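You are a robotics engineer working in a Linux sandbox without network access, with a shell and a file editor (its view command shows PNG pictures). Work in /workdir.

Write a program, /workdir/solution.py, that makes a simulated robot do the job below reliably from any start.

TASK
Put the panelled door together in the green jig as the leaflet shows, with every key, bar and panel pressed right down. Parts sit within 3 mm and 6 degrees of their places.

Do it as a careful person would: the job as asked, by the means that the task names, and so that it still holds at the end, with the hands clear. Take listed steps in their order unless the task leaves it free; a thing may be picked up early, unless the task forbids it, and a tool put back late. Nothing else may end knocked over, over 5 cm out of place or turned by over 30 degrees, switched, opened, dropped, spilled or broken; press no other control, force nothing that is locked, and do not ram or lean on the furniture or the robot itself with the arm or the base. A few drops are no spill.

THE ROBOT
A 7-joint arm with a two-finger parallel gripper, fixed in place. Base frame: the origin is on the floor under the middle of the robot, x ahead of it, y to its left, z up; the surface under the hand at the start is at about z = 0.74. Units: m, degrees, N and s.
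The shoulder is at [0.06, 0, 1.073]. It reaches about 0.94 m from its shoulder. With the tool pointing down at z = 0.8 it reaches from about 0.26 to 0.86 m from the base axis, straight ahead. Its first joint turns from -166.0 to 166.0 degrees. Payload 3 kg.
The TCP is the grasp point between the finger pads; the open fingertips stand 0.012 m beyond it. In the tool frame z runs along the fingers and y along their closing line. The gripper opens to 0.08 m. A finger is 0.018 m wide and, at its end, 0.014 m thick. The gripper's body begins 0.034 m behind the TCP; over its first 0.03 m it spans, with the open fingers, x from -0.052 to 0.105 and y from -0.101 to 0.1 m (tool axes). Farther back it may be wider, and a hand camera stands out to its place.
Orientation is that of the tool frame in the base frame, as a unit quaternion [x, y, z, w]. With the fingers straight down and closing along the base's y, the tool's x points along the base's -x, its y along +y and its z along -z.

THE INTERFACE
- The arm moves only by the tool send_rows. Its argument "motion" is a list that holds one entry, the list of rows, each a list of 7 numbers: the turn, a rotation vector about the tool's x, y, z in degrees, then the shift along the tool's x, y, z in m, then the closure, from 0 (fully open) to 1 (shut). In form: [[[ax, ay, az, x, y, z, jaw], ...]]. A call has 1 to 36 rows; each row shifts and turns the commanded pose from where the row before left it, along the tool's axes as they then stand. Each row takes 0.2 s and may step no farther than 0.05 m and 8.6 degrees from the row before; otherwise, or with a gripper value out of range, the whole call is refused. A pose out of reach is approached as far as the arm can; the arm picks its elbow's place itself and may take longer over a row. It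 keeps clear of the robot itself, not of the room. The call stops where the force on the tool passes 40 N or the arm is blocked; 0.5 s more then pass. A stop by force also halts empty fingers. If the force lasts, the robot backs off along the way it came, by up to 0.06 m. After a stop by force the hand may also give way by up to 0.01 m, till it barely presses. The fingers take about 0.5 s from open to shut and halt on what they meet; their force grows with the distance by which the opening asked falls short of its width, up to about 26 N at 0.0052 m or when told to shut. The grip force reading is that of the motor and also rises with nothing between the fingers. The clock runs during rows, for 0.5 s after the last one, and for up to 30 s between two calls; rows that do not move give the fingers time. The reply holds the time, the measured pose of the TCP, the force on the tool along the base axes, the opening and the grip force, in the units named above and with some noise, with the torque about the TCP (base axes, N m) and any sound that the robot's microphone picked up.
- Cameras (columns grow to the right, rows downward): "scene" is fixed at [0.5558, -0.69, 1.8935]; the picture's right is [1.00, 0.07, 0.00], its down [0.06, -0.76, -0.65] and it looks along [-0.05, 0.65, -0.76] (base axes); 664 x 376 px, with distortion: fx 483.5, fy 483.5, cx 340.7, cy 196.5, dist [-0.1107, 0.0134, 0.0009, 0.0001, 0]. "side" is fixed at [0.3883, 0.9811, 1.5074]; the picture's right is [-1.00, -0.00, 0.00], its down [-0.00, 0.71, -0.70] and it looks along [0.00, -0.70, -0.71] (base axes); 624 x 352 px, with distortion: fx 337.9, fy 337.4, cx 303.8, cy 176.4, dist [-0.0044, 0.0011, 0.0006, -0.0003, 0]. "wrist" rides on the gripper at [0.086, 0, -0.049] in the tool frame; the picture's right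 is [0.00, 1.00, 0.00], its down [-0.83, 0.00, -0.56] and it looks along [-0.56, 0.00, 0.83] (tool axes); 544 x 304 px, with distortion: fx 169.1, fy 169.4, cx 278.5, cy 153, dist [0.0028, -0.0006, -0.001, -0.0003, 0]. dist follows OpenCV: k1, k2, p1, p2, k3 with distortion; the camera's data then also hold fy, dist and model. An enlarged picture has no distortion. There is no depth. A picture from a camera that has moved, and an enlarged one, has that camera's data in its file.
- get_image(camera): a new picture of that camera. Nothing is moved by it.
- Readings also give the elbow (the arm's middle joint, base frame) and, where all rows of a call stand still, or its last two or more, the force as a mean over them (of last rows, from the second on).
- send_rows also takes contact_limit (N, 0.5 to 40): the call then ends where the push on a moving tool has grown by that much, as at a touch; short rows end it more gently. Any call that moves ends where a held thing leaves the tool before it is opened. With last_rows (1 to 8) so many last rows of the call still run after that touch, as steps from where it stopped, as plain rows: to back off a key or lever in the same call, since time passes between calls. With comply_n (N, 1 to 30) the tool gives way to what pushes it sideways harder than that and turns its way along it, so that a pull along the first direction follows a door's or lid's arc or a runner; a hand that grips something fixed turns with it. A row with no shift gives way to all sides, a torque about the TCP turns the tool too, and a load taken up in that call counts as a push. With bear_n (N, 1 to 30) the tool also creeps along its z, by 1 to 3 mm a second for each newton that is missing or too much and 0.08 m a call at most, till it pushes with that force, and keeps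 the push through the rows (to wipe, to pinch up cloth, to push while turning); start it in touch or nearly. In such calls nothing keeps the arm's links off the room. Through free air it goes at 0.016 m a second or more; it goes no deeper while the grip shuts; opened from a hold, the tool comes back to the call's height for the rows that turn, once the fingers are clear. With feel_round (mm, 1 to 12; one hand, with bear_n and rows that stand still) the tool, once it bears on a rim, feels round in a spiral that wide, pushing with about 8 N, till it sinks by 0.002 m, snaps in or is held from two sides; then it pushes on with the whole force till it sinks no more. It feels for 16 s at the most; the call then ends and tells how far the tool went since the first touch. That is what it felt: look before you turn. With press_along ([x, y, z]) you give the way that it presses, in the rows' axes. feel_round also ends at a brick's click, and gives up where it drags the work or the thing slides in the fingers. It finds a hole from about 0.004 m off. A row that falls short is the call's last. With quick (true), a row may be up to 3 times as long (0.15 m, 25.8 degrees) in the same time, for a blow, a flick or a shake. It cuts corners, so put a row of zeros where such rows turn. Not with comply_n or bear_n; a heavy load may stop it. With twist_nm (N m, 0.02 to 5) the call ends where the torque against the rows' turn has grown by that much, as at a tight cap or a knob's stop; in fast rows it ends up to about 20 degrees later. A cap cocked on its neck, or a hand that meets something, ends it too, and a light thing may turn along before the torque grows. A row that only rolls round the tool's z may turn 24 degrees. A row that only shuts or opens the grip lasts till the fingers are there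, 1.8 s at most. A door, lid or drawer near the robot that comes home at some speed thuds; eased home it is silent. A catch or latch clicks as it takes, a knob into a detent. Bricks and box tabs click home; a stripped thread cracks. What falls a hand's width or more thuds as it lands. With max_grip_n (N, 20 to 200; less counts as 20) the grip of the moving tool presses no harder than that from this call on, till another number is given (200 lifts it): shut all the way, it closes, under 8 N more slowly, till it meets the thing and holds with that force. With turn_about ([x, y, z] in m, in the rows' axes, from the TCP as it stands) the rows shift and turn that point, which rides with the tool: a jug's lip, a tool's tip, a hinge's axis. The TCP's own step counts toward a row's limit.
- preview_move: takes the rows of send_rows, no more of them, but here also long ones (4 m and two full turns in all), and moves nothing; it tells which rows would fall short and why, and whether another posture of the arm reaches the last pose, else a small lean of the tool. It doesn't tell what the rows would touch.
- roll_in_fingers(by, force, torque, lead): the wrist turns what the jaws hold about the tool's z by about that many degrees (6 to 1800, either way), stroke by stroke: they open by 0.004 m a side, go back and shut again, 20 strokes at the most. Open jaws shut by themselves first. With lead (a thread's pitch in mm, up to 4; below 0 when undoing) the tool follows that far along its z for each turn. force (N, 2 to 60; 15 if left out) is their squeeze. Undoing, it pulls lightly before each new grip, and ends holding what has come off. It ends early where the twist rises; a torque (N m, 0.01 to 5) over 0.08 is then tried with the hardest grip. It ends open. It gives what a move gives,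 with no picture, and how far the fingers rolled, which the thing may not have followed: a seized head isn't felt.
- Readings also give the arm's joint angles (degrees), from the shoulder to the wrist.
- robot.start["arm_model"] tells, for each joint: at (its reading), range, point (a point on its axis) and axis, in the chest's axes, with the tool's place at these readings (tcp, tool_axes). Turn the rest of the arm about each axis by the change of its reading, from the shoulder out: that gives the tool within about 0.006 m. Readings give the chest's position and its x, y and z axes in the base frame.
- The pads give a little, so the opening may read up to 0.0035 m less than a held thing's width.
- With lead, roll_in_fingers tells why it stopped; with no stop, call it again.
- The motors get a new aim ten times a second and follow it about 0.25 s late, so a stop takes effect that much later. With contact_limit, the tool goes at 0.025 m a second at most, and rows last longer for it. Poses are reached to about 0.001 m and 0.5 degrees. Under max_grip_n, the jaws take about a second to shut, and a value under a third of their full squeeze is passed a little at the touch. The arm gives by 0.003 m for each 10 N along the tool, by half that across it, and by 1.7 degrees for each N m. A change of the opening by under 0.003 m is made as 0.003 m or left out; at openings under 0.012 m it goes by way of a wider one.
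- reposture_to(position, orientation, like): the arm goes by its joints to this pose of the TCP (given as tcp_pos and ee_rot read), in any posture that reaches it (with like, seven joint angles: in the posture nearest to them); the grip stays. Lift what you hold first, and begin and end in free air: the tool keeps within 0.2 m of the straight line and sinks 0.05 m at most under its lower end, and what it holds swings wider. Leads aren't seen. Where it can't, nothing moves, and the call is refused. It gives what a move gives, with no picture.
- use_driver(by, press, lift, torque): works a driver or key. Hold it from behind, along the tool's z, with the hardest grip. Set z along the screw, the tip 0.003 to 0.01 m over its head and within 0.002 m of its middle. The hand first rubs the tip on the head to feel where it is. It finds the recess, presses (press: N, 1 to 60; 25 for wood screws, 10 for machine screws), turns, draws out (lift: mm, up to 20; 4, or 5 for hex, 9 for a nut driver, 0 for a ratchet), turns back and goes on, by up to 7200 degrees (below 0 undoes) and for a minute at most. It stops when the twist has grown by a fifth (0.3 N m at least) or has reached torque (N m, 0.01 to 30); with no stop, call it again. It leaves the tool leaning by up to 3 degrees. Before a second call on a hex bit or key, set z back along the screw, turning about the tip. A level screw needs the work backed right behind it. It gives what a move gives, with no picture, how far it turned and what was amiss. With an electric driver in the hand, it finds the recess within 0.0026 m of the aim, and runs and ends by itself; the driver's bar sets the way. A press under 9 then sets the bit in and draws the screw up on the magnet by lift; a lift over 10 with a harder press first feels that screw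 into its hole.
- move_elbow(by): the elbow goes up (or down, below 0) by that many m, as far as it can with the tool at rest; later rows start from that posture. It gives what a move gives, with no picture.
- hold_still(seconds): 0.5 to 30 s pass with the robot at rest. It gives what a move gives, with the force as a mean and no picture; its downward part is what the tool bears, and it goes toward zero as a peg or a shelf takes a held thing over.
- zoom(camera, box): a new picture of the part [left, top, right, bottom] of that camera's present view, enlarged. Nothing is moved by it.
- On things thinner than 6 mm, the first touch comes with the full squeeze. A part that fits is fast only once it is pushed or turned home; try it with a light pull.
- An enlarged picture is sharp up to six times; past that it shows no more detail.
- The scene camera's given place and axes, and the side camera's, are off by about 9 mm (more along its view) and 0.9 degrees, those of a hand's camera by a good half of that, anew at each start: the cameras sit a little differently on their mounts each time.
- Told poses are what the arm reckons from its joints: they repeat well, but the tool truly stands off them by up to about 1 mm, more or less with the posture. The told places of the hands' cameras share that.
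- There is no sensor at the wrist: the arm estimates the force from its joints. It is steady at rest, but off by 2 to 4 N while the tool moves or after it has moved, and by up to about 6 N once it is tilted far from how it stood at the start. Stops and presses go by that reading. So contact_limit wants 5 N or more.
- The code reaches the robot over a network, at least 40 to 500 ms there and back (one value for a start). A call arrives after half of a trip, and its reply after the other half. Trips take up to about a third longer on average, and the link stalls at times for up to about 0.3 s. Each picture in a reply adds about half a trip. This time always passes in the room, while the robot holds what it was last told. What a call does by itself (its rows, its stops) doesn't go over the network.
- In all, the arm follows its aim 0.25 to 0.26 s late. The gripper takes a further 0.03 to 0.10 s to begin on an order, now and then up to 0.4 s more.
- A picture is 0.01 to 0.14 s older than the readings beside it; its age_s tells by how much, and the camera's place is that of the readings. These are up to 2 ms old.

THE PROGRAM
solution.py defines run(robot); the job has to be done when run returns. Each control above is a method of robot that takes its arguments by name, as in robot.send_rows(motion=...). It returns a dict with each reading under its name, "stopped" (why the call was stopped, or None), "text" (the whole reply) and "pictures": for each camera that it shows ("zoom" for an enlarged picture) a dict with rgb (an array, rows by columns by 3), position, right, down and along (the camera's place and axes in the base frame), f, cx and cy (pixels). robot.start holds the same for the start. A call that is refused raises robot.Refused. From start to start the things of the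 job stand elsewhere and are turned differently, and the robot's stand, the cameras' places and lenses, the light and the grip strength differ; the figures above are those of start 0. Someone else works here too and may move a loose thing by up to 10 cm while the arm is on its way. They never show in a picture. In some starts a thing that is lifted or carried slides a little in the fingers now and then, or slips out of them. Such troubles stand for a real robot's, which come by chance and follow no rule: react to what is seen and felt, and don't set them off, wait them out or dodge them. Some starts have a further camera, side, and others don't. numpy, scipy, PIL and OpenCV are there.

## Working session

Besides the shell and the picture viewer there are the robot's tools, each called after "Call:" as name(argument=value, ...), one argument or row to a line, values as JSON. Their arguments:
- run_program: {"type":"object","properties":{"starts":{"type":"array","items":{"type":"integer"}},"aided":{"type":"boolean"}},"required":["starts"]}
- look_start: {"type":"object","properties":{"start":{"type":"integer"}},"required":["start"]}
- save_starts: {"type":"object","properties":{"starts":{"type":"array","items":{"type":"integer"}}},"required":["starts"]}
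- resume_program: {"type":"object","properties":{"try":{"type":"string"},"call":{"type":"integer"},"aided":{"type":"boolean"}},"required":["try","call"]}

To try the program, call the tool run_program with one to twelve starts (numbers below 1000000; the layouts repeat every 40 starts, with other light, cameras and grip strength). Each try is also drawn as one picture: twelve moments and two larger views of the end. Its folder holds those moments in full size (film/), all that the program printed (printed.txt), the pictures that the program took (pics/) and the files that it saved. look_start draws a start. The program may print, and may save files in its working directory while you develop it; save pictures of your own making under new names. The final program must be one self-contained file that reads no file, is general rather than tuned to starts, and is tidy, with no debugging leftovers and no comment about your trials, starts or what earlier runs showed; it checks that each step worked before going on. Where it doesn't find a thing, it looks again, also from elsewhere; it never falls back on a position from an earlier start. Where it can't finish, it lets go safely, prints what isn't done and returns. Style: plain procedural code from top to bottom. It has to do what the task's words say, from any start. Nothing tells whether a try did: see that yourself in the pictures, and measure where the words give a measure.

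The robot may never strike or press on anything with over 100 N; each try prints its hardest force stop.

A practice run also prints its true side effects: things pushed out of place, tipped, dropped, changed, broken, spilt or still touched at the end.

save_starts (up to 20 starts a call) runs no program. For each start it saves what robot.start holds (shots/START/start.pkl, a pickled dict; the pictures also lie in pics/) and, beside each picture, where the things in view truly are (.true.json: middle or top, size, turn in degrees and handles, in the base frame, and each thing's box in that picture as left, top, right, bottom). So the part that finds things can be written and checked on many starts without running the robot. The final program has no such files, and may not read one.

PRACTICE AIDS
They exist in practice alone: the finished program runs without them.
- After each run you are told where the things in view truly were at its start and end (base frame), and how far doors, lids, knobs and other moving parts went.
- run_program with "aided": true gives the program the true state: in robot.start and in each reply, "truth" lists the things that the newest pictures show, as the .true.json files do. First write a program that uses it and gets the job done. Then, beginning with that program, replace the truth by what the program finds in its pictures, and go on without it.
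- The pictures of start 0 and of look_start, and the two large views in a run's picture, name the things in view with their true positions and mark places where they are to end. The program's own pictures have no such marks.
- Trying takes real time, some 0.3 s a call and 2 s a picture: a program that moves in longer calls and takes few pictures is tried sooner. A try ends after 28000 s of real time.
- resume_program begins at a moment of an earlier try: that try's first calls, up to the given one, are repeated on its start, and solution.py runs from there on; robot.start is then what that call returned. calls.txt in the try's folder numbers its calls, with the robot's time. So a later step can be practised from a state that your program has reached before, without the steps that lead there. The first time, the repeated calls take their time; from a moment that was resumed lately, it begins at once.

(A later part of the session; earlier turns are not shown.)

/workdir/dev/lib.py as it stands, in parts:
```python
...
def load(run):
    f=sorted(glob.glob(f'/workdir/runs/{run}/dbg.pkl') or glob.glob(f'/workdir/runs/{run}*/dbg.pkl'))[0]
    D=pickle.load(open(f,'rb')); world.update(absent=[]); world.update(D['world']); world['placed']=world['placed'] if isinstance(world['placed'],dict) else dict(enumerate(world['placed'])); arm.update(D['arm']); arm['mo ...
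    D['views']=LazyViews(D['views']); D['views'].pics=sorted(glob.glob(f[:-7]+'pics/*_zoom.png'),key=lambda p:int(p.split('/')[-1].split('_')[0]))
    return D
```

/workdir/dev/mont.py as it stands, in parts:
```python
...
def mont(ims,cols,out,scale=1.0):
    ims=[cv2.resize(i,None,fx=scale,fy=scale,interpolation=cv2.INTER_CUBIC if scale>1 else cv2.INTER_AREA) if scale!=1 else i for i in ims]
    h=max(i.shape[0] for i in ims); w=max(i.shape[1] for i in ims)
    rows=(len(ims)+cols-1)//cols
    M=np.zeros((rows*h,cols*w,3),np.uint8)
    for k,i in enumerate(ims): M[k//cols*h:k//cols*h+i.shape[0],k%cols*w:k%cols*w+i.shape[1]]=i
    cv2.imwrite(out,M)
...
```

```bash
cd /workdir && cat src/20_models.py src/45_travel.py dev/tail_dbg.py dev/tail_f0.py; cat dev/bars.py dev/allz.py; ls runs | tail -30
```

```text
# ---------------------------------------------------------------- the kit

def frame_member(length, notches):
    """A mitred stile or rail. Its outer edge is at -y; the ledge and the notches are at +y."""
    h = length / 2
    pieces = [prism([(-h, -20), (h, -20), (h - 40, 20), (40 - h, 20)], 0, 5, foot=0.8),
              prism([(-h, -20), (h, -20), (h - 36, 16), (36 - h, 16)], 5, 18)]
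    for x in notches:
        pieces = cut(pieces, block(x - 6.5, x + 6.5, 8.5, 30, 5, 30))
    for s in (1, -1):
        mouth = pose((s * (h - 19), -1, 0), -90 - 45 * s)
        outline = apply(mouth, [(-2, -4, 0), (12.5, -7.6, 0), (12.5, 7.6, 0), (-2, 4, 0)])
        pieces = cut(pieces, prism([tuple(p[:2]) for p in outline], 5, 30))
    return pieces


def kit_models():
    jig = [block(-160, 160, -123, 123, -12, 0)]
    for sx, sy in itertools.product((1, -1), repeat=2):
        jig += [block(sx * 96, sx * 157.4, sy * 104.4, sy * 120.4, 0, 9.1, 1.5),
                block(sx * 141.4, sx * 157.4, sy * 59, sy * 120.4, 0, 9.1, 1.5),
                block(sx * 70.6, sx * 100.6, sy * 33.5, sy * 63.5, 0, 4.2, 1.3)]
    middle = [block(-112, 112, -5.9, 5.9, 5, 18), block(-100.4, 100.4, -9.9, 9.9, 0, 5, foot=0.8)]
    for x in (-37, 37):
        middle = cut(middle, block(x - 6.5, x + 6.5, -9, 9, 11.3, 30))
    key = [prism([(0, -4 * s), (12 * s, -7 * s), (12 * s, 7 * s), (0, 4 * s)], 0, 25, 1.0, foot=1.0)[:-2] for s in (1, -1)]
    panel = [block(-30.6, 30.6, -30.6, 30.6, 0, 8, 13.6, 3, 1.0), block(-17, 17, -17, 17, 8, 20, 1.5)]
    finger = [block(-9.5, 9.5, -0.5, 14, -10, 12), block(-11, 11, 1, 28, -45, -10)]
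    return {'jig': solid(jig, 3.0),
            'leaflet': solid([block(-211, 211, 0, 300, -4.1, 0)], 6.0),
            'finger': solid(finger),
            'hand': solid([block(-52, 105, -101, 101, -64, -34), block(-60, 105, -101, 101, -200, -64)], 15.0),
            'stile': solid(frame_member(282, (-37, 37))),
            'rail': solid(frame_member(208, (0,))),
            'key': solid(key, 1.0),
            'middle bar': solid(middle),
            'cross bar': solid(cut([block(-75.2, 75.2, -5.8, 5.8, 0, 13.1, foot=0.7)], block(-6.5, 6.5, -9, 9, -5, 6.6))),
            'oak panel': solid(panel),
            'walnut panel': solid(panel)}



# ---------------------------------------------------------------- moving about

def swept_points(tool, opening=None, load=None):
    """Points on the hand, its fingers and what it holds."""
    bodies = [(world['models']['hand'], tool)] + fingers_at(tool, arm['opening'] if opening is None else opening)
    if load:
        bodies.append((world['models'][load[0]], tool @ load[1]))
    return np.vstack([apply(T, np.vstack([model['points'][::3]] + model['corners'])) for model, T in bodies])


def off_leaflet(points, margin):
    x, y, z = apply(inv(world['leaflet']), points).T
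    return not ((np.abs(x) < 211 + margin) & (y < 300 + margin) & (z < margin)).any()


def raised(T, extra=0.0):
    """The pose lifted till the hand and its load are over everything on the table."""
    lowest = swept_points(T, load=arm['load'])[:, 2].min()
    return pose((0, 0, max(0.0, CLEAR_HEIGHT + extra - lowest))) @ T


def free_way(postures):
    """Whether the arm can go by its joints from each posture to the next, clear of the parts and the leaflet."""
    for a, b in zip(postures, postures[1:]):
        for share in np.linspace(0, 1, 3 + int(np.abs(b - a).max() / 5))[1:]:
            points = swept_points(forward(a + share * (b - a))[0], load=arm['load'])
            if points[:, 2].min() < CLEAR_HEIGHT - 6 or not off_leaflet(points, 6):
                return False
    return True


def travel(T):
    """Takes the tool up, across and down to a pose; tells whether it got there."""
    for extra, detour in itertools.product((0, 12, 30, 70), (False, True)):
        start, end = raised(arm['aim'], extra), raised(T, extra)
        front = end.copy()
        front[:2, 3] = apply(world['jig'], (0, -50, 0))[:2]
        stops = [front, end] if detour else [end]
        postures = [posture(stop) for stop in stops]
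        if any(joints is None for joints in postures):
            continue
        if start[2, 3] > arm['aim'][2, 3] + 1 and not move(start, 12) and arm['stopped']:
            return False
        if free_way([arm['joints']] + postures):
            return all(swing(*stop) for stop in zip(stops, postures)) and (end[2, 3] < T[2, 3] + 0.5 or move(T, 10))
    return False


def viewpoint(target, away, heading, slant):
    """The tool pose at which the camera has the target in the clear part of its picture, slant off the vertical."""
    tool = hand((0, 0, 0), heading)
    sight = apply(arm['mount'], unit(np.array([0, -0.2, 1])) * away) - arm['mount'][:3, 3]
    tool = hand((0, 0, 0), heading, np.degrees(np.arctan2(-sight[0], sight[2])) - slant)
    return pose(target - apply(tool, arm['mount'][:3, 3] + sight)) @ tool


def view_of(target, points, stands, most=4.0):
    """A view from the first of the stands (distance, heading, slant) that the arm can take, or None."""
    for stand in stands:
        T = viewpoint(np.array(target), *stand)
        joints = posture(T)
        if joints is not None and abs(joints[2]) < 1 and np.allclose(raised(T), T) and travel(T):
            return take('wrist', points, most)
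    return None


import pickle, time, traceback, resource
np.set_printoptions(suppress=True, linewidth=200, precision=2)
DBG = {'views': [], 'draws': [], 'log': [], 'file': None, 't0': time.time()}
def dbg(*a):
    line = ' '.join('%.2f' % x if isinstance(x, float) else str(x) for x in a)
    DBG['file'].write('%d|v%d ' % (len(DBG['log']), len(DBG['views']) - 1) + line + '\n'); DBG['file'].flush()
def dbg_view(v):
    v['n'] = len(DBG['views'])
    DBG['views'].append({k: x for k, x in v.items() if k not in ('image', 'fingers')})
def dbg_draw(v, parts):
    DBG['draws'].append((v['n'], [(n, T.copy()) for n, T in parts]))
def dbg_save():
    pickle.dump(dict(views=DBG['views'], snaps=DBG.get('snaps'), draws=DBG['draws'], log=DBG['log'], start=DBG['start'], world={k: x for k, x in world.items() if k != 'models'},
                     arm={k: x for k, x in arm.items() if k != 'robot'}), open('dbg.pkl', 'wb'))
def dbg_snap():
    import copy
    n = DBG.get('base', 0) + sum(not isinstance(o, str) for _, _, o in DBG['log'])
    DBG.setdefault('snaps', {})[n] = copy.deepcopy(({k: x for k, x in world.items() if k != 'models'}, {k: x for k, x in arm.items() if k != 'robot'}))
    dbg('-- call', n); dbg_save()
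def resume(robot, name, n):
    D = pickle.load(open('/workdir/runs/%s/dbg.pkl' % name, 'rb')); DBG['base'] = n
    w, a = D['snaps'][n]; robot.start = DBG['start'] = D['start']
    world.update(w, models=kit_models()); arm.update(a, robot=robot)
class Rec:
    def __init__(s, r): s.r = r; s.start = r.start; s.Refused = r.Refused
    def __getattr__(s, k):
        def f(**a):
            try: o = getattr(s.r, k)(**a)
            except s.r.Refused as e:
                DBG['log'].append((k, a, str(e))); dbg('REFUSED', k, str(e)[:200]); raise
            DBG['log'].append((k, a, {x: y for x, y in o.items() if x != 'pictures'}))
            if o.get('stopped') and 'contact_limit' not in a: dbg('STOP', k, o['stopped'])
            for w in ('thud', 'sound', 'heard'):
                if w in o.get('text', ''): dbg('TEXT', [l for l in o['text'].split('\n') if w in l]); break
            if o.get('truth') and 'jig' in world:
                t = o['truth']; t = t['things'] if isinstance(t, dict) else t
                for x in t:
                    c = apply(inv(world['jig']), np.array(x['centre']) * 1000)
                    if 'mitred' in x['name'] and np.abs(c[:2]).max() < 130 and c[2] < 27 and len(world.get('placed', [])) >= 8:
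                        key = ('S' if 'stile' in x['name'] else 'R') + '-+'[int(c[:2].sum() > 0)]
                        z = (round(x['foot_top_z'][0] * 1000 - 754), round(x['foot_top_z'][1] * 1000 - 772), x['tilt'])
                        if np.abs(np.subtract(DBG.get(key, (0, 0, 0)), z)).max() > (0 if z == (0, 0, 0) else 1): DBG[key] = z; dbg('BAR', key, z, k)
                    if 'bar' in x['name'] and abs(c[0]) < 45 and abs(c[1]) < 8 and c[2] < 27:
                        key = 'M' if abs(c[0]) < 15 else 'XA' if c[0] < 0 else 'XB'
                        z = (round(x['foot_top_z'][0] * 1000 - (754 if key == 'M' else 759)), round(x['foot_top_z'][1] * 1000 - 772))
                        if DBG.get(key) != z: DBG[key] = z; dbg('BAR', key, z, k)
            return o
        return f
main = run
def run(robot):
    DBG['file'] = open('dbg.txt', 'w'); DBG['start'] = robot.start
    try: main(Rec(robot))
    except Exception: dbg(traceback.format_exc()); print(traceback.format_exc()[-600:])
    dbg_save()
    print('real', int(time.time() - DBG['t0']), 's; cpu', int(time.process_time()), 's; MB', resource.getrusage(resource.RUSAGE_SELF).ru_maxrss // 1024, 'calls', len(DBG['log']), 'placed', len(world.get('placed', [])))


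def truth_line(o):
    t = o['truth']; t = t['things'] if isinstance(t, dict) else t
    s = ''
    for x in t:
        c = apply(inv(world['jig']), np.array(x['centre']) * 1000)
        z = np.round(np.array(x['foot_top_z']) * 1000 - 754)
        if np.abs(c[:2]).max() < 135 and 'key' not in x['name'] and ('cross' in x['name'] or tuple(z) != (0, 18)):
            s += ' %s(%.0f %.0f z%.0f-%.0f t%d)' % (x['name'].split()[-1][0], c[0], c[1], *z, x['tilt'])
    return s

def tell(tag):
    o = arm['robot'].hold_still(seconds=0.5); note(o)
    dbg('T', tag, (apply(inv(world['jig']), arm['tool'][:3, 3]) - (0, 0, 12)).round(1), arm['force'], truth_line(o))

def step(by, tag=''):
    J = world['jig']
    T = pose(J[:3, :3] @ np.array(by, float)) @ arm['aim']
    send(rows_between(arm['aim'], T, 1)); arm['aim'] = arm['tool'] if arm['stopped'] else T
    tell(tag)

def shot(at, heading, slant, half=16, away=110):
    J = world['jig']; p = apply(J, at)
    v = view_of(p, grid(pose(p), half, 2 * half).reshape(-1, 3), [(a, yaw_of(J) + heading, slant) for a in (away, away + 20, away + 40, away + 70)], 6)
    dbg('shot', at, heading, slant, v and v['n'])

exec(open('/workdir/dev/lib.py').read())
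def bars(run, first=0, last=9999, watch=('M','XA','XB')):
    D=load(run); J=world['jig']; old=None
    for n,(k,a,o) in enumerate(D['log']):
        if isinstance(o,str) or not o.get('truth'): continue
        t=o['truth']; t=t['things'] if isinstance(t,dict) else t
        st={}
        for x in t:
            c=apply(inv(J),np.array(x['centre'])*1000)
            if 'bar' in x['name'] and abs(c[0])<48 and abs(c[1])<10 and c[2]<27:
                key='M' if abs(c[0])<15 else 'XA' if c[0]<0 else 'XB'
                st[key]=(round(x['foot_top_z'][0]*1000-(754 if key=='M' else 759)),round(x['foot_top_z'][1]*1000-772),x['tilt'])
        cur=tuple(st.get(w) for w in watch)
        if cur!=old and first<=n+1<=last and 'tcp_pos' in o:
            p=apply(inv(J),np.array(o['tcp_pos'])*1000)
            print(n+1,k[:4],' '.join('%s%d,%d/%d'%(w,*st[w]) for w in st),'| tips %.0f %.0f %.1f'%(p[0],p[1],p[2]-12),'open %.0f'%(o['opening']*1000),'Fz %.0f'%o['contact_force'][2],{x[:4]:y for x,y in a.items() if x in('contact_limit','bear_n')} or '', 'S' if o['stopped'] else '')
        old=cur
if __name__=='__main__':
    bars(sys.argv[1],*map(int,sys.argv[2:4]))
exec(open('/workdir/dev/lib.py').read())
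def allz(run, calls):
    D=load(run); J=world['jig']
    for n in calls:
        k,a,o=D['log'][n-1]
        t=o['truth']; t=t['things'] if isinstance(t,dict) else t
        s=''
        for x in t:
            c=apply(inv(J),np.array(x['centre'])*1000)
            if np.abs(c[:2]).max()<135: s+=' %s(%.0f %.0f z%.0f-%.0f t%d y%.0f)'%(x['name'].split()[-1][0],c[0],c[1],x['foot_top_z'][0]*1000-754,x['foot_top_z'][1]*1000-754,x['tilt'],(x['yaw']-yaw_of(J)+22)%45-22)
        print(n,s)
if __name__=='__main__': allz(sys.argv[1],map(int,sys.argv[2:]))
019_start32
019_start35
019_start36
019_start6
019_start7
019_start8
020_start1
021_start1
022_start1
023_start1
024_start1
025_start1
026_start1
027_start1
028_start1
029_start1
029_start10
029_start2
029_start21
029_start23
029_start25
029_start33
029_start39
029_start5
029_start7
030_start39
031_start39
032_start39
033_start39
034_start39
```

```bash
cd /workdir && cat src/40_vision.py src/60_find.py
```

```text
# ---------------------------------------------------------------- pictures

def told_pose(shot):
    T = pose(np.array(shot['position']) * 1000)
    T[:3, :3] = Rotation.from_matrix(np.array([shot['right'], shot['down'], shot['along']]).T).as_matrix()
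    return T


def take(camera, points=None, most=4.0):
    """A new view, enlarged round the points (wrist camera only) by no more than most."""
    whole = arm['robot'].start['pictures'][camera]
    size = np.array(whole['rgb'].shape[1::-1])
    middle, span = size / 2, size
    if points is not None:
        lens = {'eye': arm['tool'] @ arm['mount'], 'f': whole['f'], 'centre': (whole['cx'], whole['cy'])}
        pixels = np.clip(project(lens, points), 0, size)
        span = size * np.clip(((np.ptp(pixels, axis=0) + 12) / size).max(), 1 / most, 1)
        middle = np.clip((pixels.min(0) + pixels.max(0)) / 2, span / 2, size - span / 2)
    box = np.r_[middle - span / 2, middle + span / 2].round().astype(int).tolist()
    shot = arm['robot'].zoom(camera=camera, box=box)['pictures']['zoom']
    view = {'image': shot['rgb'].astype(np.float32), 'f': shot['f'], 'centre': np.array([shot['cx'], shot['cy']]) - 0.5,
            'told': told_pose(shot), 'eye': told_pose(shot), 'fingers': []}
    if camera == 'wrist':
        view.update(reading=arm['tool'], opening=arm['opening'])
        mount_view(view)
    dbg_view(view)  #dev
    return view


def mount_view(view):
    """Works out where the tool, the camera and the fingers truly were."""
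    view['tool'] = pose(-arm['offset']) @ view['told'] @ inv(arm['told mount'])
    view['eye'] = view['tool'] @ arm['mount']
    view['fingers'] = fingers_at(view['tool'], view['opening'])


def fingers_at(tool, opening):
    return [(world['models']['finger'], tool @ pose(yaw=a) @ pose((0, opening / 2, 0))) for a in (0, 180)]


def bodies_of(parts):
    return [(world['models'][name], T) for name, T in parts]


def centre_of(name, T):
    model = world['models'][name]
    return apply(T, (model['low'] + model['high']) / 2)


def project(view, points):
    q = apply(inv(view['eye']), points)
    return q[..., :2] / np.maximum(q[..., 2:], 1) * view['f'] + view['centre']


def in_picture(view, pixels, margin=0):
    return ((pixels > margin) & (pixels < np.array(view['image'].shape[1::-1]) - 1 - margin)).all(-1)


def sample(image, pixels, how=cv2.INTER_LINEAR):
    """The image's values at a two-dimensional array of pixels."""
    pixels = np.clip(pixels, -9, 9999).astype(np.float32)
    return cv2.remap(image, pixels[..., 0], pixels[..., 1], how, borderMode=cv2.BORDER_REPLICATE)


def grid(frame, half, step, z=0.0):
    """Points of a square grid in a frame's plane, rows along its y."""
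    x, y = np.meshgrid(*2 * [np.arange(-half, half + step / 2, step)])
    return apply(frame, np.stack([x, y, 0 * x + z], -1))


# ---------------------------------------------------------------- fitting models to edges

def edges_of(view, model, T, others):
    """The edge points of a body that a view shows: their numbers, pixels and normals in the picture."""
    points = apply(T, model['points'])
    pixels = project(view, points)
    shown = np.flatnonzero(in_picture(view, pixels, 3))
    shown = shown[~hidden(points[shown], view['eye'][:3, 3], [(model, T)] + others + view['fingers'])]
    along = project(view, points[shown] + model['ways'][shown] @ T[:3, :3].T) - pixels[shown]
    return shown, pixels[shown], along[:, ::-1] * (-1, 1)


def outline(view, model, T, others, apart):
    """Numbers and weights of the edge points that lie clear of the next edge by some pixels."""
    shown, pixels, normals = edges_of(view, model, T, others)
    if len(shown) < 3:
        return shown, np.zeros(len(shown))
    length = np.linalg.norm(normals, axis=1) * model['spacing']
    weights = np.minimum(length / 3, 1)
    if apart:
        near = [(m, S) for m, S in others + view['fingers'] if gap_between(model, T, m, S) < 30]
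        for m, S in near:
            weights *= ~inside(m, apply(inv(S) @ T, model['points'][shown]), 1.2)
        crowd = np.vstack([pixels] + [edges_of(view, m, S, [(model, T)])[1] for m, S in near])
        offsets = crowd[cKDTree(crowd).query(pixels, min(16, len(crowd)))[1]] - pixels[:, None]
        across = np.abs((offsets * unit(normals)[:, None]).sum(-1))
        along = np.abs((offsets * unit(normals)[:, None, ::-1] * (1, -1)).sum(-1))
        weights *= np.where(((across > 0.4) & (across < apart) & (along < 1 + 0.6 * length[:, None])).any(1), 0.1, 1)
    return shown, weights


def gap_between(model, T, other, S):
    local = apply(inv(S) @ T, model['points'][::5])
    return np.linalg.norm(np.maximum(0, np.maximum(other['low'] - local, local - other['high'])), axis=1).min()


def edge_offsets(view, points, ways, reach):
    """For each point: how far across its edge the picture has one, how clear that is, and the pixels per mm."""
    pixels = project(view, points)
    along = unit(project(view, points + 0.1 * ways) - pixels)
    normals = along[:, ::-1] * (-1, 1)
    steps = np.arange(-reach - 2, reach + 3)
    line = pixels[:, None] + steps[:, None] * normals[:, None]
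    profile = sum(sample(view['image'], line + side * along[:, None], cv2.INTER_CUBIC) for side in (-1.5, 0, 1.5)) / 3
    slope = np.linalg.norm(profile[:, 2:] - profile[:, :-2], axis=-1) / 2
    clear = np.clip((slope[:, 1:-1] - 2) / (4 + 0.05 * profile[:, 2:-2].mean(-1)), 0, 2)
    clear *= (slope[:, 1:-1] >= slope[:, 2:]) & (slope[:, 1:-1] > slope[:, :-2]) & in_picture(view, line[:, 2:-2], 1)
    rows, best = np.arange(len(points)), (clear * np.exp(-2 * (steps[2:-2] / reach) ** 2)).argmax(1)
    a, b, c = (slope[rows, best + k] for k in range(3))
    offset = steps[best + 2] + np.clip(0.5 * (a - c) / np.minimum(a - 2 * b + c, -1e-6), -1, 1)
    q = apply(inv(view['eye']), points)
    gain = np.c_[normals, -(normals * q[:, :2]).sum(1) / q[:, 2]] * view['f'] / q[:, 2:]
    return offset, np.minimum(clear[rows, best], 1), gain @ view['eye'][:3, :3].T


def edge_equations(view, model, T, seen, reach):
    """Edge points, with their pixels per mm, their offsets from the picture's edges and their weights."""
    shown, weights = seen
    points = apply(T, model['points'][shown])
    offset, clear, gain = edge_offsets(view, points, model['ways'][shown] @ T[:3, :3].T, max(reach, 3))
    return points, gain, offset, 0.3 * weights * clear / (1 + (offset / (0.3 * reach)) ** 2) ** 2


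def agreement(views, name, T, others=()):
    """The share of a body's edges that the views bear out; its long edges and those at either end count alike."""
    model, agreed, total = world['models'][name], np.zeros(3), np.zeros(3)
    for view in views:
        shown, weights = outline(view, model, T, list(others), 2.0)
        if len(shown):
            points, ways = model['points'][shown], model['ways'][shown]
            offset, clear, _ = edge_offsets(view, apply(T, points), ways @ T[:3, :3].T, 3)
            group = np.where(np.abs(ways[:, 0]) > 0.9, 2, points[:, 0] > 0)
            agreed += np.bincount(group, weights * clear * np.exp(-0.5 * (offset / 0.8) ** 2), 3)
            total += np.bincount(group, weights, 3)
    return np.cbrt(np.prod((agreed + 2 * agreed.sum() / (total.sum() + 2)) / (total + 2)))


def jacobian_in(frame, points, gain):
    """How the offsets change with a twist given in a frame."""
    local = gain @ frame[:3, :3]
    return np.c_[local, np.radians(np.cross(apply(inv(frame), points), local))]


def correction(views, parts, frame, sigma, others=(), start=np.eye(4), reaches=(6, 4, 3, 2)):
    """The small motion, held back by sigma (a twist in the frame), that lays parts on the edges in the views."""
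    stiffness, C = np.array(sigma, float) ** -2, start
    for reach in reaches:
        moved = [(model, C @ T) for model, T in bodies_of(parts)]
        seen = [(view, k, outline(view, *moved[k], moved[:k] + moved[k + 1:] + list(others), 2.5 * (reach <= 3)))
                for view in views for k in range(len(parts))]
        for _ in range(3):
            H, b = np.diag(stiffness), -stiffness * untwist(inv(frame) @ C @ frame)
            for view, k, edges in seen:
                if len(edges[0]):
                    points, gain, offset, weight = edge_equations(view, moved[k][0], C @ parts[k][1], edges, reach)
                    J = jacobian_in(frame, points, gain)
                    H, b = H + J.T @ (J * weight[:, None]), b + J.T @ (weight * offset)
            C = frame @ twist(np.linalg.solve(H, b)) @ inv(frame) @ C
    return C


def fit(views, name, T, sigma, others=(), frame=None, prior=None, reaches=(6, 4, 3, 2)):
    """A body's pose refined from T, held near the prior, and how well the views agree with it."""
    prior = T if prior is None else prior
    frame = pose(centre_of(name, prior) - prior[:3, 3]) @ prior if frame is None else frame
    T = correction(views, [(name, prior)], frame, sigma, others, T @ inv(prior), reaches) @ prior
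    return T, agreement(views, name, T, others)


def edge_maps(view, blur):
    """How clearly an edge of each of twelve directions runs through each pixel."""
    if ('maps', blur) not in view:
        image = cv2.GaussianBlur(view['image'], (0, 0), 0.8)
        gx, gy = (cv2.Sobel(image, -1, k, 1 - k, scale=1 / 8) for k in (1, 0))
        xx, xy, yy = (cv2.GaussianBlur((a * b).sum(-1), (0, 0), 1) for a, b in ((gx, gx), (gx, gy), (gy, gy)))
        level = xx + yy + (4 + 0.06 * image.mean(-1)) ** 2
        maps = [((xx - yy) * np.cos(a) + 2 * xy * np.sin(a)) / level for a in np.radians(np.arange(0, 360, 30))]
        maps = [cv2.GaussianBlur((np.maximum(m, 0) ** 2).astype(np.float32), (0, 0), blur) for m in maps]
        view['maps', blur] = np.pad(maps, ((0, 0), (1, 1), (1, 1)))
    return view['maps', blur]


def search(views, name, T, spread, others=(), frame=None, step=2.5):
    """The pose within a spread (a twist in the frame) at which a body's edges match best."""
    model = world['models'][name]
    frame = pose(centre_of(name, T) - T[:3, 3]) @ T if frame is None else frame
    seen = [(v, *outline(v, model, T, list(others), 0)) for v in views]
    seen = [(v, shown[::1 + len(shown) // 250], w[::1 + len(shown) // 250]) for v, shown, w in seen if len(shown) > 5]
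    if not seen:
        return T
    view, points = seen[0][0], apply(T, model['points'][seen[0][1]])
    ranges = []
    for axis, reach in zip(np.eye(6), spread):
        moved = project(view, apply(frame @ twist(axis) @ inv(frame), points)) - project(view, points)
        ranges.append(np.linspace(-reach, reach, 1 + 2 * int(np.ceil(reach * np.linalg.norm(moved, axis=1).mean() / step))))
    if np.prod([len(r) for r in ranges]) > 30000:
        T = search(views, name, T, spread, others, frame, 1.4 * step)
        return search(views, name, T, [np.ptp(r[:2]) * 0.9 for r in ranges], others, frame, step)
    twists = np.stack(np.meshgrid(*ranges), -1).reshape(-1, 6)
    poses = np.tile(np.eye(4), (len(twists), 1, 1))
    poses[:, :3, :3], poses[:, :3, 3] = Rotation.from_rotvec(twists[:, 3:], degrees=True).as_matrix(), twists[:, :3]
    poses = frame @ poses @ inv(frame) @ T
    score = np.zeros(len(poses))
    for view, shown, weights in seen:
        maps = edge_maps(view, round(0.4 * step, 1))
        ends = np.c_[np.vstack([model['points'][shown], (model['points'] + model['ways'])[shown]]), np.ones(2 * len(shown))]
        for first in range(0, len(poses), 3000):
            q = (inv(view['eye']) @ poses[first:first + 3000])[:, :3].astype(np.float32) @ ends.T.astype(np.float32)
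            (u, u2), (v, v2) = (np.split(q[:, k] / np.maximum(q[:, 2], 1) * view['f'], 2, 1) for k in (0, 1))
            way = np.round(np.arctan2(u2 - u, v - v2) * 12 / np.pi).astype(int) % 12
            column = np.clip(u + view['centre'][0] + 1.5, 0, maps.shape[2] - 1).astype(int)
            row = np.clip(v + view['centre'][1] + 1.5, 0, maps.shape[1] - 1).astype(int)
            score[first:first + 3000] += maps[way, row, column] @ weights
    return poses[score.argmax()]


# ---------------------------------------------------------------- finding the loose parts

def placed_parts():
    return [('jig', world['jig'])] + [(name, world['jig'] @ seat) for name, seat in world['placed'].values()]


def fixed_parts():
    return placed_parts() + [('leaflet', world['leaflet'])]


def tint(view, name):
    """A picture in which the part's wood is brighter than table and mats."""
    return np.log(cv2.GaussianBlur(view['image'], (0, 0), 0.8) + 8) @ np.float32(KIT[name]['tint'])


def table_area(view, ground):
    """Which points of a plan view lie within the blue table top."""
    pixels = project(view, ground)
    r, g, b = np.log(sample(cv2.blur(view['image'], (5, 5)), pixels) + 8).transpose(2, 0, 1)
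    seen = in_picture(view, pixels, 2)
    cool = cv2.erode(np.uint8(seen & (r - b < min(np.percentile((r - b)[seen], 10) + 0.15, 0.15))), np.ones((3, 3)))
    area = np.zeros(seen.shape, np.uint8)
    if cool.any():
        cv2.fillConvexPoly(area, cv2.convexHull(cv2.findNonZero(cool)), 1)
    return seen & (cv2.dilate(area, np.ones((5, 5))) > 0)


def candidates(view, name, middle, known):
    """Level poses at which a view's colours suggest a part, best first, with their contrast."""
    model, step = world['models'][name], 2.0
    height = KIT[name]['face']
    ground = grid(pose((*middle[:2], MAT_HEIGHT + height)), 320, step)
    local = grid(np.eye(4), step * (model['high'][0] // step + 12), step, height - 0.1)
    body = inside(model, local)
    ring = cv2.dilate(np.uint8(body), np.ones((9, 9))) - cv2.dilate(np.uint8(body), np.ones((3, 3)))
    yaws = range(0, KIT[name]['symmetry'], int(np.clip(300 / model['high'][0], 2, 15)))
    score, yaws = best_matches(sample(tint(view, name), project(view, ground)),
                               np.float32(body / body.sum() - ring / ring.sum()), yaws)
    peaks = (score == cv2.dilate(score, np.ones((7, 7)))) & (score > 0.2) & table_area(view, ground)
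    spots, score, yaws = ground[peaks], score[peaks], yaws[peaks]
    free = ~hidden(spots, view['eye'][:3, 3], bodies_of(known) + view['fingers'])
    return [(pose(spots[k] - (0, 0, height), yaws[k]), score[k]) for k in np.argsort(-score) if free[k]]


def overlaps(name, T, parts):
    core = apply(T, world['models'][name]['core'])
    return any(inside(m, apply(inv(S), core)).mean() > 0.15 for m, S in bodies_of(parts)
               if np.linalg.norm(S[:3, 3] - T[:3, 3]) < m['high'][0] + world['models'][name]['high'][0] + 50)


def parts_in(view, names, middle):
    """The loose parts of these kinds that a wide view shows."""
    found = []
    for name in names:
        missing = KIT[name]['count'] - sum(n == name for n, _ in placed_parts())
        known, tried, rated = fixed_parts() + found, [(n, T) for n, T in world['absent'] if n == name], []
        for T, contrast in candidates(view, name, middle, known) if missing else []:
            if len(rated) > missing + 3 or overlaps(name, T, known + tried):
                continue
            agreed = 1.0
            if name != 'key':
                turns = (0, 180) if KIT[name]['symmetry'] == 360 else (0,)
                spread = (10 + 0.16 * world['models'][name]['high'][0], 7, 0, 0, 0, 3)
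                starts = [search([view], name, T @ pose(yaw=a), spread, step=1.3) for a in turns]
                T, agreed = max((fit([view], name, S, (3, 3, 3, 3, 2, 3), bodies_of(known), reaches=(3, 2)) for S in starts),
                                key=lambda f: f[1])
            tried.append((name, T))
            rated.append((agreed, contrast, T))
        rated.sort(key=lambda r: -r[0] * r[1])
        if rated: dbg('rated', name, ' '.join('%.2f/%.2f' % r[:2] for r in rated))  #dev
        for agreed, contrast, T in rated:
            if missing and np.greater((agreed, contrast), KIT[name]['glimpse']).all() and not overlaps(name, T, fixed_parts() + found):
                found.append((name, T))
                missing -= 1
    return found


def survey(name, near=None):
    """Looks over the table, from one place after another, till a part of this kind shows; first round a point, if given."""
    left = name in ('stile', 'rail', 'key')
    side, kinds = (-1, list(KIT)[:3]) if left else (1, list(KIT)[3:])
    spots = [(360 * side, -10), (450 * side, 70), (280 * side, -110), (0, 0), (-360 * side, -10)]
    for middle in [near] * (near is not None) + [apply(world['jig'], (x, y, 0)) for x, y in spots]:
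        heading = bearing_of(middle)
        view = view_of(middle, grid(pose(middle, yaw_of(world['jig'])), 210, 420).reshape(-1, 3),
                       itertools.product((430, 390), (heading, heading + 180), (5, 15, 25, 35)))
        if view:
            found = parts_in(view, kinds, middle)
            dbg_draw(view, found)  #dev
            found.sort(key=lambda part: np.linalg.norm(part[1][:2, 3] - (0 if near is None else near[:2])))
            world['loose'] = found + [(n, T) for n, T in world['loose'] if n not in kinds]
            if any(n == name for n, _ in found):
                return
    world['absent'] = []


def settled(name, T):
    """Where a part that is let go in this pose comes to rest, unless it topples."""
    points, below = world['models'][name]['points'], bodies_of(placed_parts())
    while apply(T, points)[:, 2].min() > MAT_HEIGHT + 1 and not any(
            inside(model, apply(inv(S) @ T, points), -1).any() for model, S in below):
        T = lowered(T, 2)
    return T


def about_centre(name, T, degrees):
    """A pose turned about the part's centre, by a rotation vector in its own frame."""
    centre = centre_of(name, np.eye(4))
    return T @ pose(centre) @ turn(degrees) @ pose(-centre)


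def best_pose(views, name, guess, others):
    """The pose near a guess that explains the views best, however the part lies, and how well it does."""
    size = world['models'][name]['high'][0]
    spread = np.array([14, 14, 16, 0, 0, np.clip(400 / size, 4, 15)])
    starts = [[guess]]
    if name == 'key':
        level = pose(centre_of(name, guess)) @ pose(-centre_of(name, np.eye(4)))
        starts += [[about_centre(name, level @ pose(yaw=yaw), lie) for yaw in range(0, 180, 30)]
                   for lie in ((0, 0, 0), (90, 0, 0), (0, 90, 0))]

    def refined(T, spread, step):
        frame = pose(centre_of(name, T), yaw_of(T))
        T = search(views, name, T, spread, others, frame, step)
        T = search(views, name, T, np.minimum(spread, (2, 2, 2, 5, 60 / size, 60 / size)), others, frame, step / 2)
        T, agreed = fit(views, name, T, (3, 3, 3, 5, 5, 5), others)
        return T, agreed * (corners_of(name, T)[:, 2].min() > TABLE_HEIGHT - 3.5)

    fits = []
    for group in starts:
        fits = sorted(fits + [refined(T, spread, 6) for T in group], key=lambda f: -f[1])
        if fits[0][1] > 0.66:
            return fits[0]
    leaning = (*spread[:3] / 2, 30, np.clip(1200 / size, 10, 30), spread[5])
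    for T in [guess] * (name != 'key') + [T for T, _ in fits[:4]]:
        fits = sorted(fits + [refined(T, leaning, 6)], key=lambda f: -f[1])
        if fits[0][1] > 0.66:
            break
    return fits[0]


def close_views(name, T, turns):
    """Views of a part from near by, from headings that are turned so far off the arm's own."""
    centre = centre_of(name, T)
    away = 130 + 0.7 * world['models'][name]['high'][0]
    views = [view_of(centre, box_of(name, T, 24),
                     itertools.product((away, away + 40), bearing_of(centre) + turned * np.array([1, 4, 2.5, 0]), (25, 12, 35, 45, 55)))
             for turned in turns]
    return [view for view in views if view]


def examine(name, guess, others):
    """The exact pose of a part that lies near the guess, and the views that show it; None if it isn't there."""
    for turns in ((-35, 35), (50, -20)):
        views = close_views(name, guess, turns)
        if not views:
            return None
        T, agreed = best_pose(views, name, guess, bodies_of(others))
        dbg('examine', name, T[:3, 3], lean_of(T), agreed, 'moved', np.linalg.norm(centre_of(name, T) - centre_of(name, guess)))  #dev
        for view in views: dbg_draw(view, [(name, T)])  #dev
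        if agreed < 0.3 or agreed > KIT[name]['sure'] + 0.12 and np.linalg.norm(centre_of(name, T) - centre_of(name, guess)) < 8:
            break
        guess = T
    if name == 'key' and world['spots'] and not upright(T):
        # A key's two ends look alike; one that has toppled off the mat lies with its top outward.
        outward = unit(centre_of(name, T) - np.mean(world['spots'], 0))
        T = T if T[:3, 2] @ (outward + (0, 0, 2)) > 0 else about_centre(name, T, (180, 0, 0))
    return (T, views) if agreed > KIT[name]['sure'] else None


def locate(name):
    """Finds a loose part of a kind and takes it off the list; gives its exact pose and close views of it, or None."""
    near = None
    for _ in range(4):
        if not any(n == name for n, _ in world['loose']):
            survey(name, near)
        part = next((p for p in world['loose'] if p[0] == name), None)
        if part is None:
            return None
        world['loose'] = [p for p in world['loose'] if p is not part]
        found = examine(*part, placed_parts() + world['loose'])
        if found:
            return found
        world['absent'] += [part] * (near is not None)
        near, world['loose'] = np.r_[part[1][:2, 3], MAT_HEIGHT], []
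    return None
```

View /workdir/start0/pics/000_scene.png

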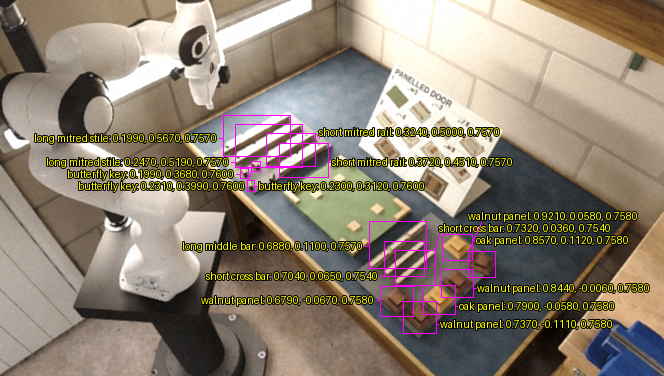

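```bash
cd /workdir && ls start0 start0/pics pics | head -30; cat dev/lib.py; python - <<'E'
import json,glob
f=sorted(glob.glob('shots/*/pics/*.true.json'))[0]
d=json.load(open(f))
t=d['things'] if isinstance(d,dict) and 'things' in d else d
for x in t: print(json.dumps(x)[:420])
E
```

```text
pics:

start0:
pics

start0/pics:
000_scene.json
000_scene.png
000_side.json
000_side.png
000_wrist.json
000_wrist.png
import glob,pickle,sys,time,json
for f in sorted(glob.glob('/workdir/src/*.py')): exec(compile(open(f).read(),f,'exec'))
sys.path.insert(0,'/workdir/dev'); from mont import mont
np.set_printoptions(suppress=True,linewidth=200,precision=2)
world['models']=kit_models()
def draw(v,bodies,sc=1.5,flip=True,text=None):
    im=cv2.resize(np.ascontiguousarray(v['image'].clip(0,255).astype(np.uint8)[...,::-1]),None,fx=sc,fy=sc,interpolation=cv2.INTER_CUBIC)
    B=[(world['models'][n] if isinstance(n,str) else n,T) for n,T in bodies]
    for k,(m,T) in enumerate(B):
        uv=edges_of(v,m,T,B[:k]+B[k+1:])[1]
        for u in ((uv+.5)*sc-.5): cv2.circle(im,(int(round(u[0]*16)),int(round(u[1]*16))),8,(255,0,255),-1,cv2.LINE_AA,4)
    im=np.ascontiguousarray(im[::-1,::-1]) if flip else im
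    if text: cv2.putText(im,text,(4,14),0,0.45,(0,255,255),1)
    return im
def survey_views(s):
    st=pickle.load(open(f'/workdir/shots/{s}/start.pkl','rb')); note(st)
    arm['told mount']=arm['mount']=inv(arm['tool'])@told_pose(st['pictures']['wrist']); arm['offset']=np.zeros(3)
    J,L=pickle.load(open(f'/workdir/runs/009_start{s}/log.pkl','rb')); V=[]
    for v in L:
        w=dict(image=v['rgb'].astype(np.float32),f=v['f'],centre=v['c'],told=v['told'],eye=v['told'],fingers=[],tag=v['tag'],reading=v['tool'],opening=v['opening'])
        if v['tag']!='scene': mount_view(w)
        V.append(w)
    return V
S12=[0,1,6,11,12,15,17,18,21,26,31,35]
def truth(s):
    out={}
    for c in ('scene','side','wrist'):
        for t in json.load(open(f'/workdir/shots/{s}/pics/000_{c}.true.json'))['things']: out[(t['name'],tuple(t['centre']))]=t
    return list(out.values())
NAME={'short mitred rail':'rail','long middle bar':'middle bar','butterfly key':'key','oak panel':'oak panel','long mitred stile':'stile','short cross bar':'cross bar','walnut panel':'walnut panel'}
def views32():
    P=pickle.load(open('/workdir/runs/008_start32/pics.pkl','rb')); X,B,E=pickle.load(open('/workdir/dev/ba3.pkl','rb'))[:3]
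    V=[dict(image=p['rgb'].astype(np.float32),f=p['f'],centre=np.array([p['cx'],p['cy']])-.5,eye=told_pose(p)@twist(e)@X['X'],fingers=[],tag=p['tag']) for p,e in zip(P,E)]
    N={'cross':'cross bar','middle':'middle bar','panel':'oak panel'}
    return V,[(N.get(n,n),T) for n,T in B]
def dbg(*a): pass
dbg_view=dbg_draw=dbg_snap=dbg
class LazyViews(list):
    def __getitem__(s,n):
        v=list.__getitem__(s,n)
        if 'fingers' not in v:
            v['image']=v['image'].astype(np.float32) if 'image' in v else cv2.imread(s.pics[n])[...,::-1].astype(np.float32)
            if 'reading' in v: mount_view(v)
            else: v['fingers']=[]
        return v
def load(run):
    f=sorted(glob.glob(f'/workdir/runs/{run}/dbg.pkl') or glob.glob(f'/workdir/runs/{run}*/dbg.pkl'))[0]
    D=pickle.load(open(f,'rb')); world.update(absent=[]); world.update(D['world']); world['placed']=world['placed'] if isinstance(world['placed'],dict) else dict(enumerate(world['placed'])); arm.update(D['arm']); arm['model']['shoulder']=(arm['model']['chest']+arm['model']['point'][0])[:2]
    D['views']=LazyViews(D['views']); D['views'].pics=sorted(glob.glob(f[:-7]+'pics/*_zoom.png'),key=lambda p:int(p.split('/')[-1].split('_')[0]))
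    return D
{"name": "long mitred stile", "centre": [0.199, 0.567, 0.757], "size": [0.282, 0.04, 0.018], "yaw": 45.0, "tilt": 0, "foot_top_z": [0.748, 0.766], "box": [223, 115, 290, 156]}
{"name": "short mitred rail", "centre": [0.324, 0.5, 0.757], "size": [0.208, 0.04, 0.018], "yaw": 45.0, "tilt": 0, "foot_top_z": [0.748, 0.766], "box": [266, 133, 315, 166]}
{"name": "short cross bar", "centre": [0.704, 0.065, 0.754], "size": [0.15, 0.012, 0.013], "yaw": 45.0, "tilt": 0, "foot_top_z": [0.748, 0.761], "box": [384, 241, 424, 276]}
{"name": "long mitred stile", "centre": [0.247, 0.519, 0.757], "size": [0.282, 0.04, 0.018], "yaw": 45.0, "tilt": 0, "foot_top_z": [0.748, 0.766], "box": [235, 124, 302, 167]}
{"name": "short mitred rail", "centre": [0.372, 0.451, 0.757], "size": [0.208, 0.04, 0.018], "yaw": 45.0, "tilt": 0, "foot_top_z": [0.748, 0.766], "box": [279, 143, 328, 177]}
{"name": "short cross bar", "centre": [0.732, 0.036, 0.754], "size": [0.15, 0.012, 0.013], "yaw": 45.0, "tilt": 0, "foot_top_z": [0.748, 0.761], "box": [395, 250, 435, 285]}
{"name": "long middle bar", "centre": [0.688, 0.11, 0.757], "size": [0.224, 0.02, 0.018], "yaw": 45.0, "tilt": 0, "foot_top_z": [0.748, 0.766], "box": [369, 221, 426, 268]}
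{"name": "walnut panel", "centre": [0.737, -0.111, 0.758], "size": [0.061, 0.061, 0.02], "yaw": -45.0, "tilt": 0, "foot_top_z": [0.748, 0.768], "box": [403, 301, 436, 333]}
{"name": "walnut panel", "centre": [0.844, -0.006, 0.758], "size": [0.061, 0.061, 0.02], "yaw": -45.0, "tilt": 0, "foot_top_z": [0.748, 0.768], "box": [441, 269, 473, 297]}
{"name": "oak panel", "centre": [0.79, -0.058, 0.758], "size": [0.061, 0.061, 0.02], "yaw": -45.0, "tilt": 0, "foot_top_z": [0.748, 0.768], "box": [423, 285, 455, 314]}
{"name": "oak panel", "centre": [0.857, 0.112, 0.758], "size": [0.061, 0.061, 0.02], "yaw": -45.0, "tilt": 0, "foot_top_z": [0.748, 0.768], "box": [442, 234, 472, 260]}
{"name": "walnut panel", "centre": [0.921, 0.058, 0.758], "size": [0.061, 0.061, 0.02], "yaw": -116.0, "tilt": 0, "foot_top_z": [0.748, 0.768], "box": [468, 251, 495, 277]}
{"name": "walnut panel", "centre": [0.679, -0.067, 0.758], "size": [0.061, 0.061, 0.02], "yaw": -45.0, "tilt": 0, "foot_top_z": [0.748, 0.768], "box": [380, 286, 413, 316]}
{"name": "butterfly key", "centre": [0.199, 0.368, 0.76], "size": [0.024, 0.014, 0.025], "yaw": -55.0, "tilt": 0, "foot_top_z": [0.748, 0.773], "box": [240, 168, 248, 178]}
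{"name": "butterfly key", "centre": [0.23, 0.312, 0.76], "size": [0.024, 0.014, 0.025], "yaw": -70.0, "tilt": 0, "foot_top_z": [0.748, 0.773], "box": [247, 180, 254, 191]}
{"name": "butterfly key", "centre": [0.231, 0.399, 0.76], "size": [0.024, 0.014, 0.025], "yaw": -39.0, "tilt": 0, "foot_top_z": [0.748, 0.773], "box": [251, 161, 260, 171]}
```

```bash
cd /workdir && ls runs | head -40 | tr '\n' ' '; ls runs/001*/pics | head -30; ls dev; ls /tmp/*.png | head -30
```

```text
002_start1 004_start1 005_start32 006_start32 007_start32 008_start32 009_start0 009_start1 009_start11 009_start12 009_start15 009_start17 009_start18 009_start21 009_start26 009_start31 009_start35 009_start6 010_start32 011_start32 012_start32 013_start32 014_start32 015_start32 016_start11 016_start15 016_start18 016_start35 016_start6 016_start7 017_start11 017_start14 017_start15 017_start18 017_start23 017_start3 017_start32 017_start35 017_start36 017_start6 allz.py
ba.py
ba1.pkl
ba2.pkl
ba2.py
ba3.pkl
ba3.py
bars.py
base.py
brief.sh
cal.pkl
cases_bar.py
digest.py
ed.py
last.py
lib.py
meas.py
mont.py
show.py
show2.py
stat_in.py
stat_load.py
t_bar.py
t_cal.py
t_det.py
t_exam.py
t_keys.py
t_mis.py
t_reach.py
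t_reach2.py
t_rise.py
t_surv.py
tail_dbg.py
tail_e0.py
tail_e1.py
tail_e2.py
tail_e3.py
tail_e4.py
tail_e5.py
tail_e6.py
tail_e7.py
tail_e8.py
tail_e9.py
tail_exp1.py
tail_exp2.py
tail_exp3.py
tail_exp4.py
tail_f0.py
tail_f1.py
tail_survey.py
tr.sh
tr2.py
/tmp/a.png
/tmp/b.png
/tmp/m0.png
/tmp/m1.pngls: cannot access 'runs/001*/pics': No such file or directory
```

```bash
cd /workdir && for r in 002_start1 004_start1 005_start32 006_start32 007_start32 008_start32; do echo $r; ls runs/$r/pics | tr '\n' ' ' | cut -c1-400; echo; done; cat dev/mont.py
```

```text
002_start1
000_scene.json 000_scene.png 000_side.json 000_side.png 000_wrist.json 000_wrist.png 

004_start1
000_scene.json 000_scene.png 000_side.json 000_side.png 000_wrist.json 000_wrist.png 001_zoom.json 001_zoom.png 002_zoom.json 002_zoom.png 003_zoom.json 003_zoom.png 004_zoom.json 004_zoom.png 005_zoom.json 005_zoom.png 006_zoom.json 006_zoom.png 007_zoom.json 007_zoom.png 008_zoom.json 008_zoom.png 009_zoom.json 009_zoom.png 

005_start32
000_scene.json 000_scene.png 000_side.json 000_side.png 000_wrist.json 000_wrist.png 004_wrist.json 004_wrist.png 005_zoom.json 005_zoom.png 007_zoom.json 007_zoom.png 

006_start32
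000_scene.json 000_scene.png 000_side.json 000_side.png 000_wrist.json 000_wrist.png 

007_start32
000_scene.json 000_scene.png 000_side.json 000_side.png 000_wrist.json 000_wrist.png 002_zoom.json 002_zoom.png 004_zoom.json 004_zoom.png 007_zoom.json 007_zoom.png 009_zoom.json 009_zoom.png 012_zoom.json 012_zoom.png 014_zoom.json 014_zoom.png 017_zoom.json 017_zoom.png 019_zoom.json 019_zoom.png 022_zoom.json 022_zoom.png 024_zoom.json 024_zoom.png 027_zoom.json 027_zoom.png 030_zoom.json 030_

008_start32
000_scene.json 000_scene.png 000_side.json 000_side.png 000_wrist.json 000_wrist.png 002_zoom.json 002_zoom.png 004_zoom.json 004_zoom.png 007_zoom.json 007_zoom.png 009_zoom.json 009_zoom.png 012_zoom.json 012_zoom.png 014_zoom.json 014_zoom.png 017_zoom.json 017_zoom.png 019_zoom.json 019_zoom.png 022_zoom.json 022_zoom.png 024_zoom.json 024_zoom.png 028_zoom.json 028_zoom.png 030_zoom.json 030_

import sys,pickle,cv2,numpy as np
def mont(ims,cols,out,scale=1.0):
    ims=[cv2.resize(i,None,fx=scale,fy=scale,interpolation=cv2.INTER_CUBIC if scale>1 else cv2.INTER_AREA) if scale!=1 else i for i in ims]
    h=max(i.shape[0] for i in ims); w=max(i.shape[1] for i in ims)
    rows=(len(ims)+cols-1)//cols
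    M=np.zeros((rows*h,cols*w,3),np.uint8)
    for k,i in enumerate(ims): M[k//cols*h:k//cols*h+i.shape[0],k%cols*w:k%cols*w+i.shape[1]]=i
    cv2.imwrite(out,M)
if __name__=='__main__':
    P=pickle.load(open(sys.argv[1],'rb')); idx=eval(sys.argv[2]); cols=int(sys.argv[3]); sc=float(sys.argv[4]) if len(sys.argv)>4 else 1
    ims=[]
    for k in idx:
        im=np.ascontiguousarray(P[k]['rgb'][::-1,::-1,::-1]); cv2.putText(im,'%d %s'%(k,P[k]['tag']),(4,14),0,0.45,(0,255,255),1); ims.append(im)
    mont(ims,cols,'/tmp/a.png',sc)
```

```bash
cd /workdir && python - <<'E'
import cv2,glob,sys
sys.path.insert(0,'dev'); from mont import mont
fs=sorted(glob.glob('runs/004_start1/pics/*zoom.png'))+sorted(glob.glob('runs/005_start32/pics/*zoom.png'))
mont([cv2.imread(f) for f in fs],4,'/tmp/a.png',0.5)
E
```

```text
(no output)
```

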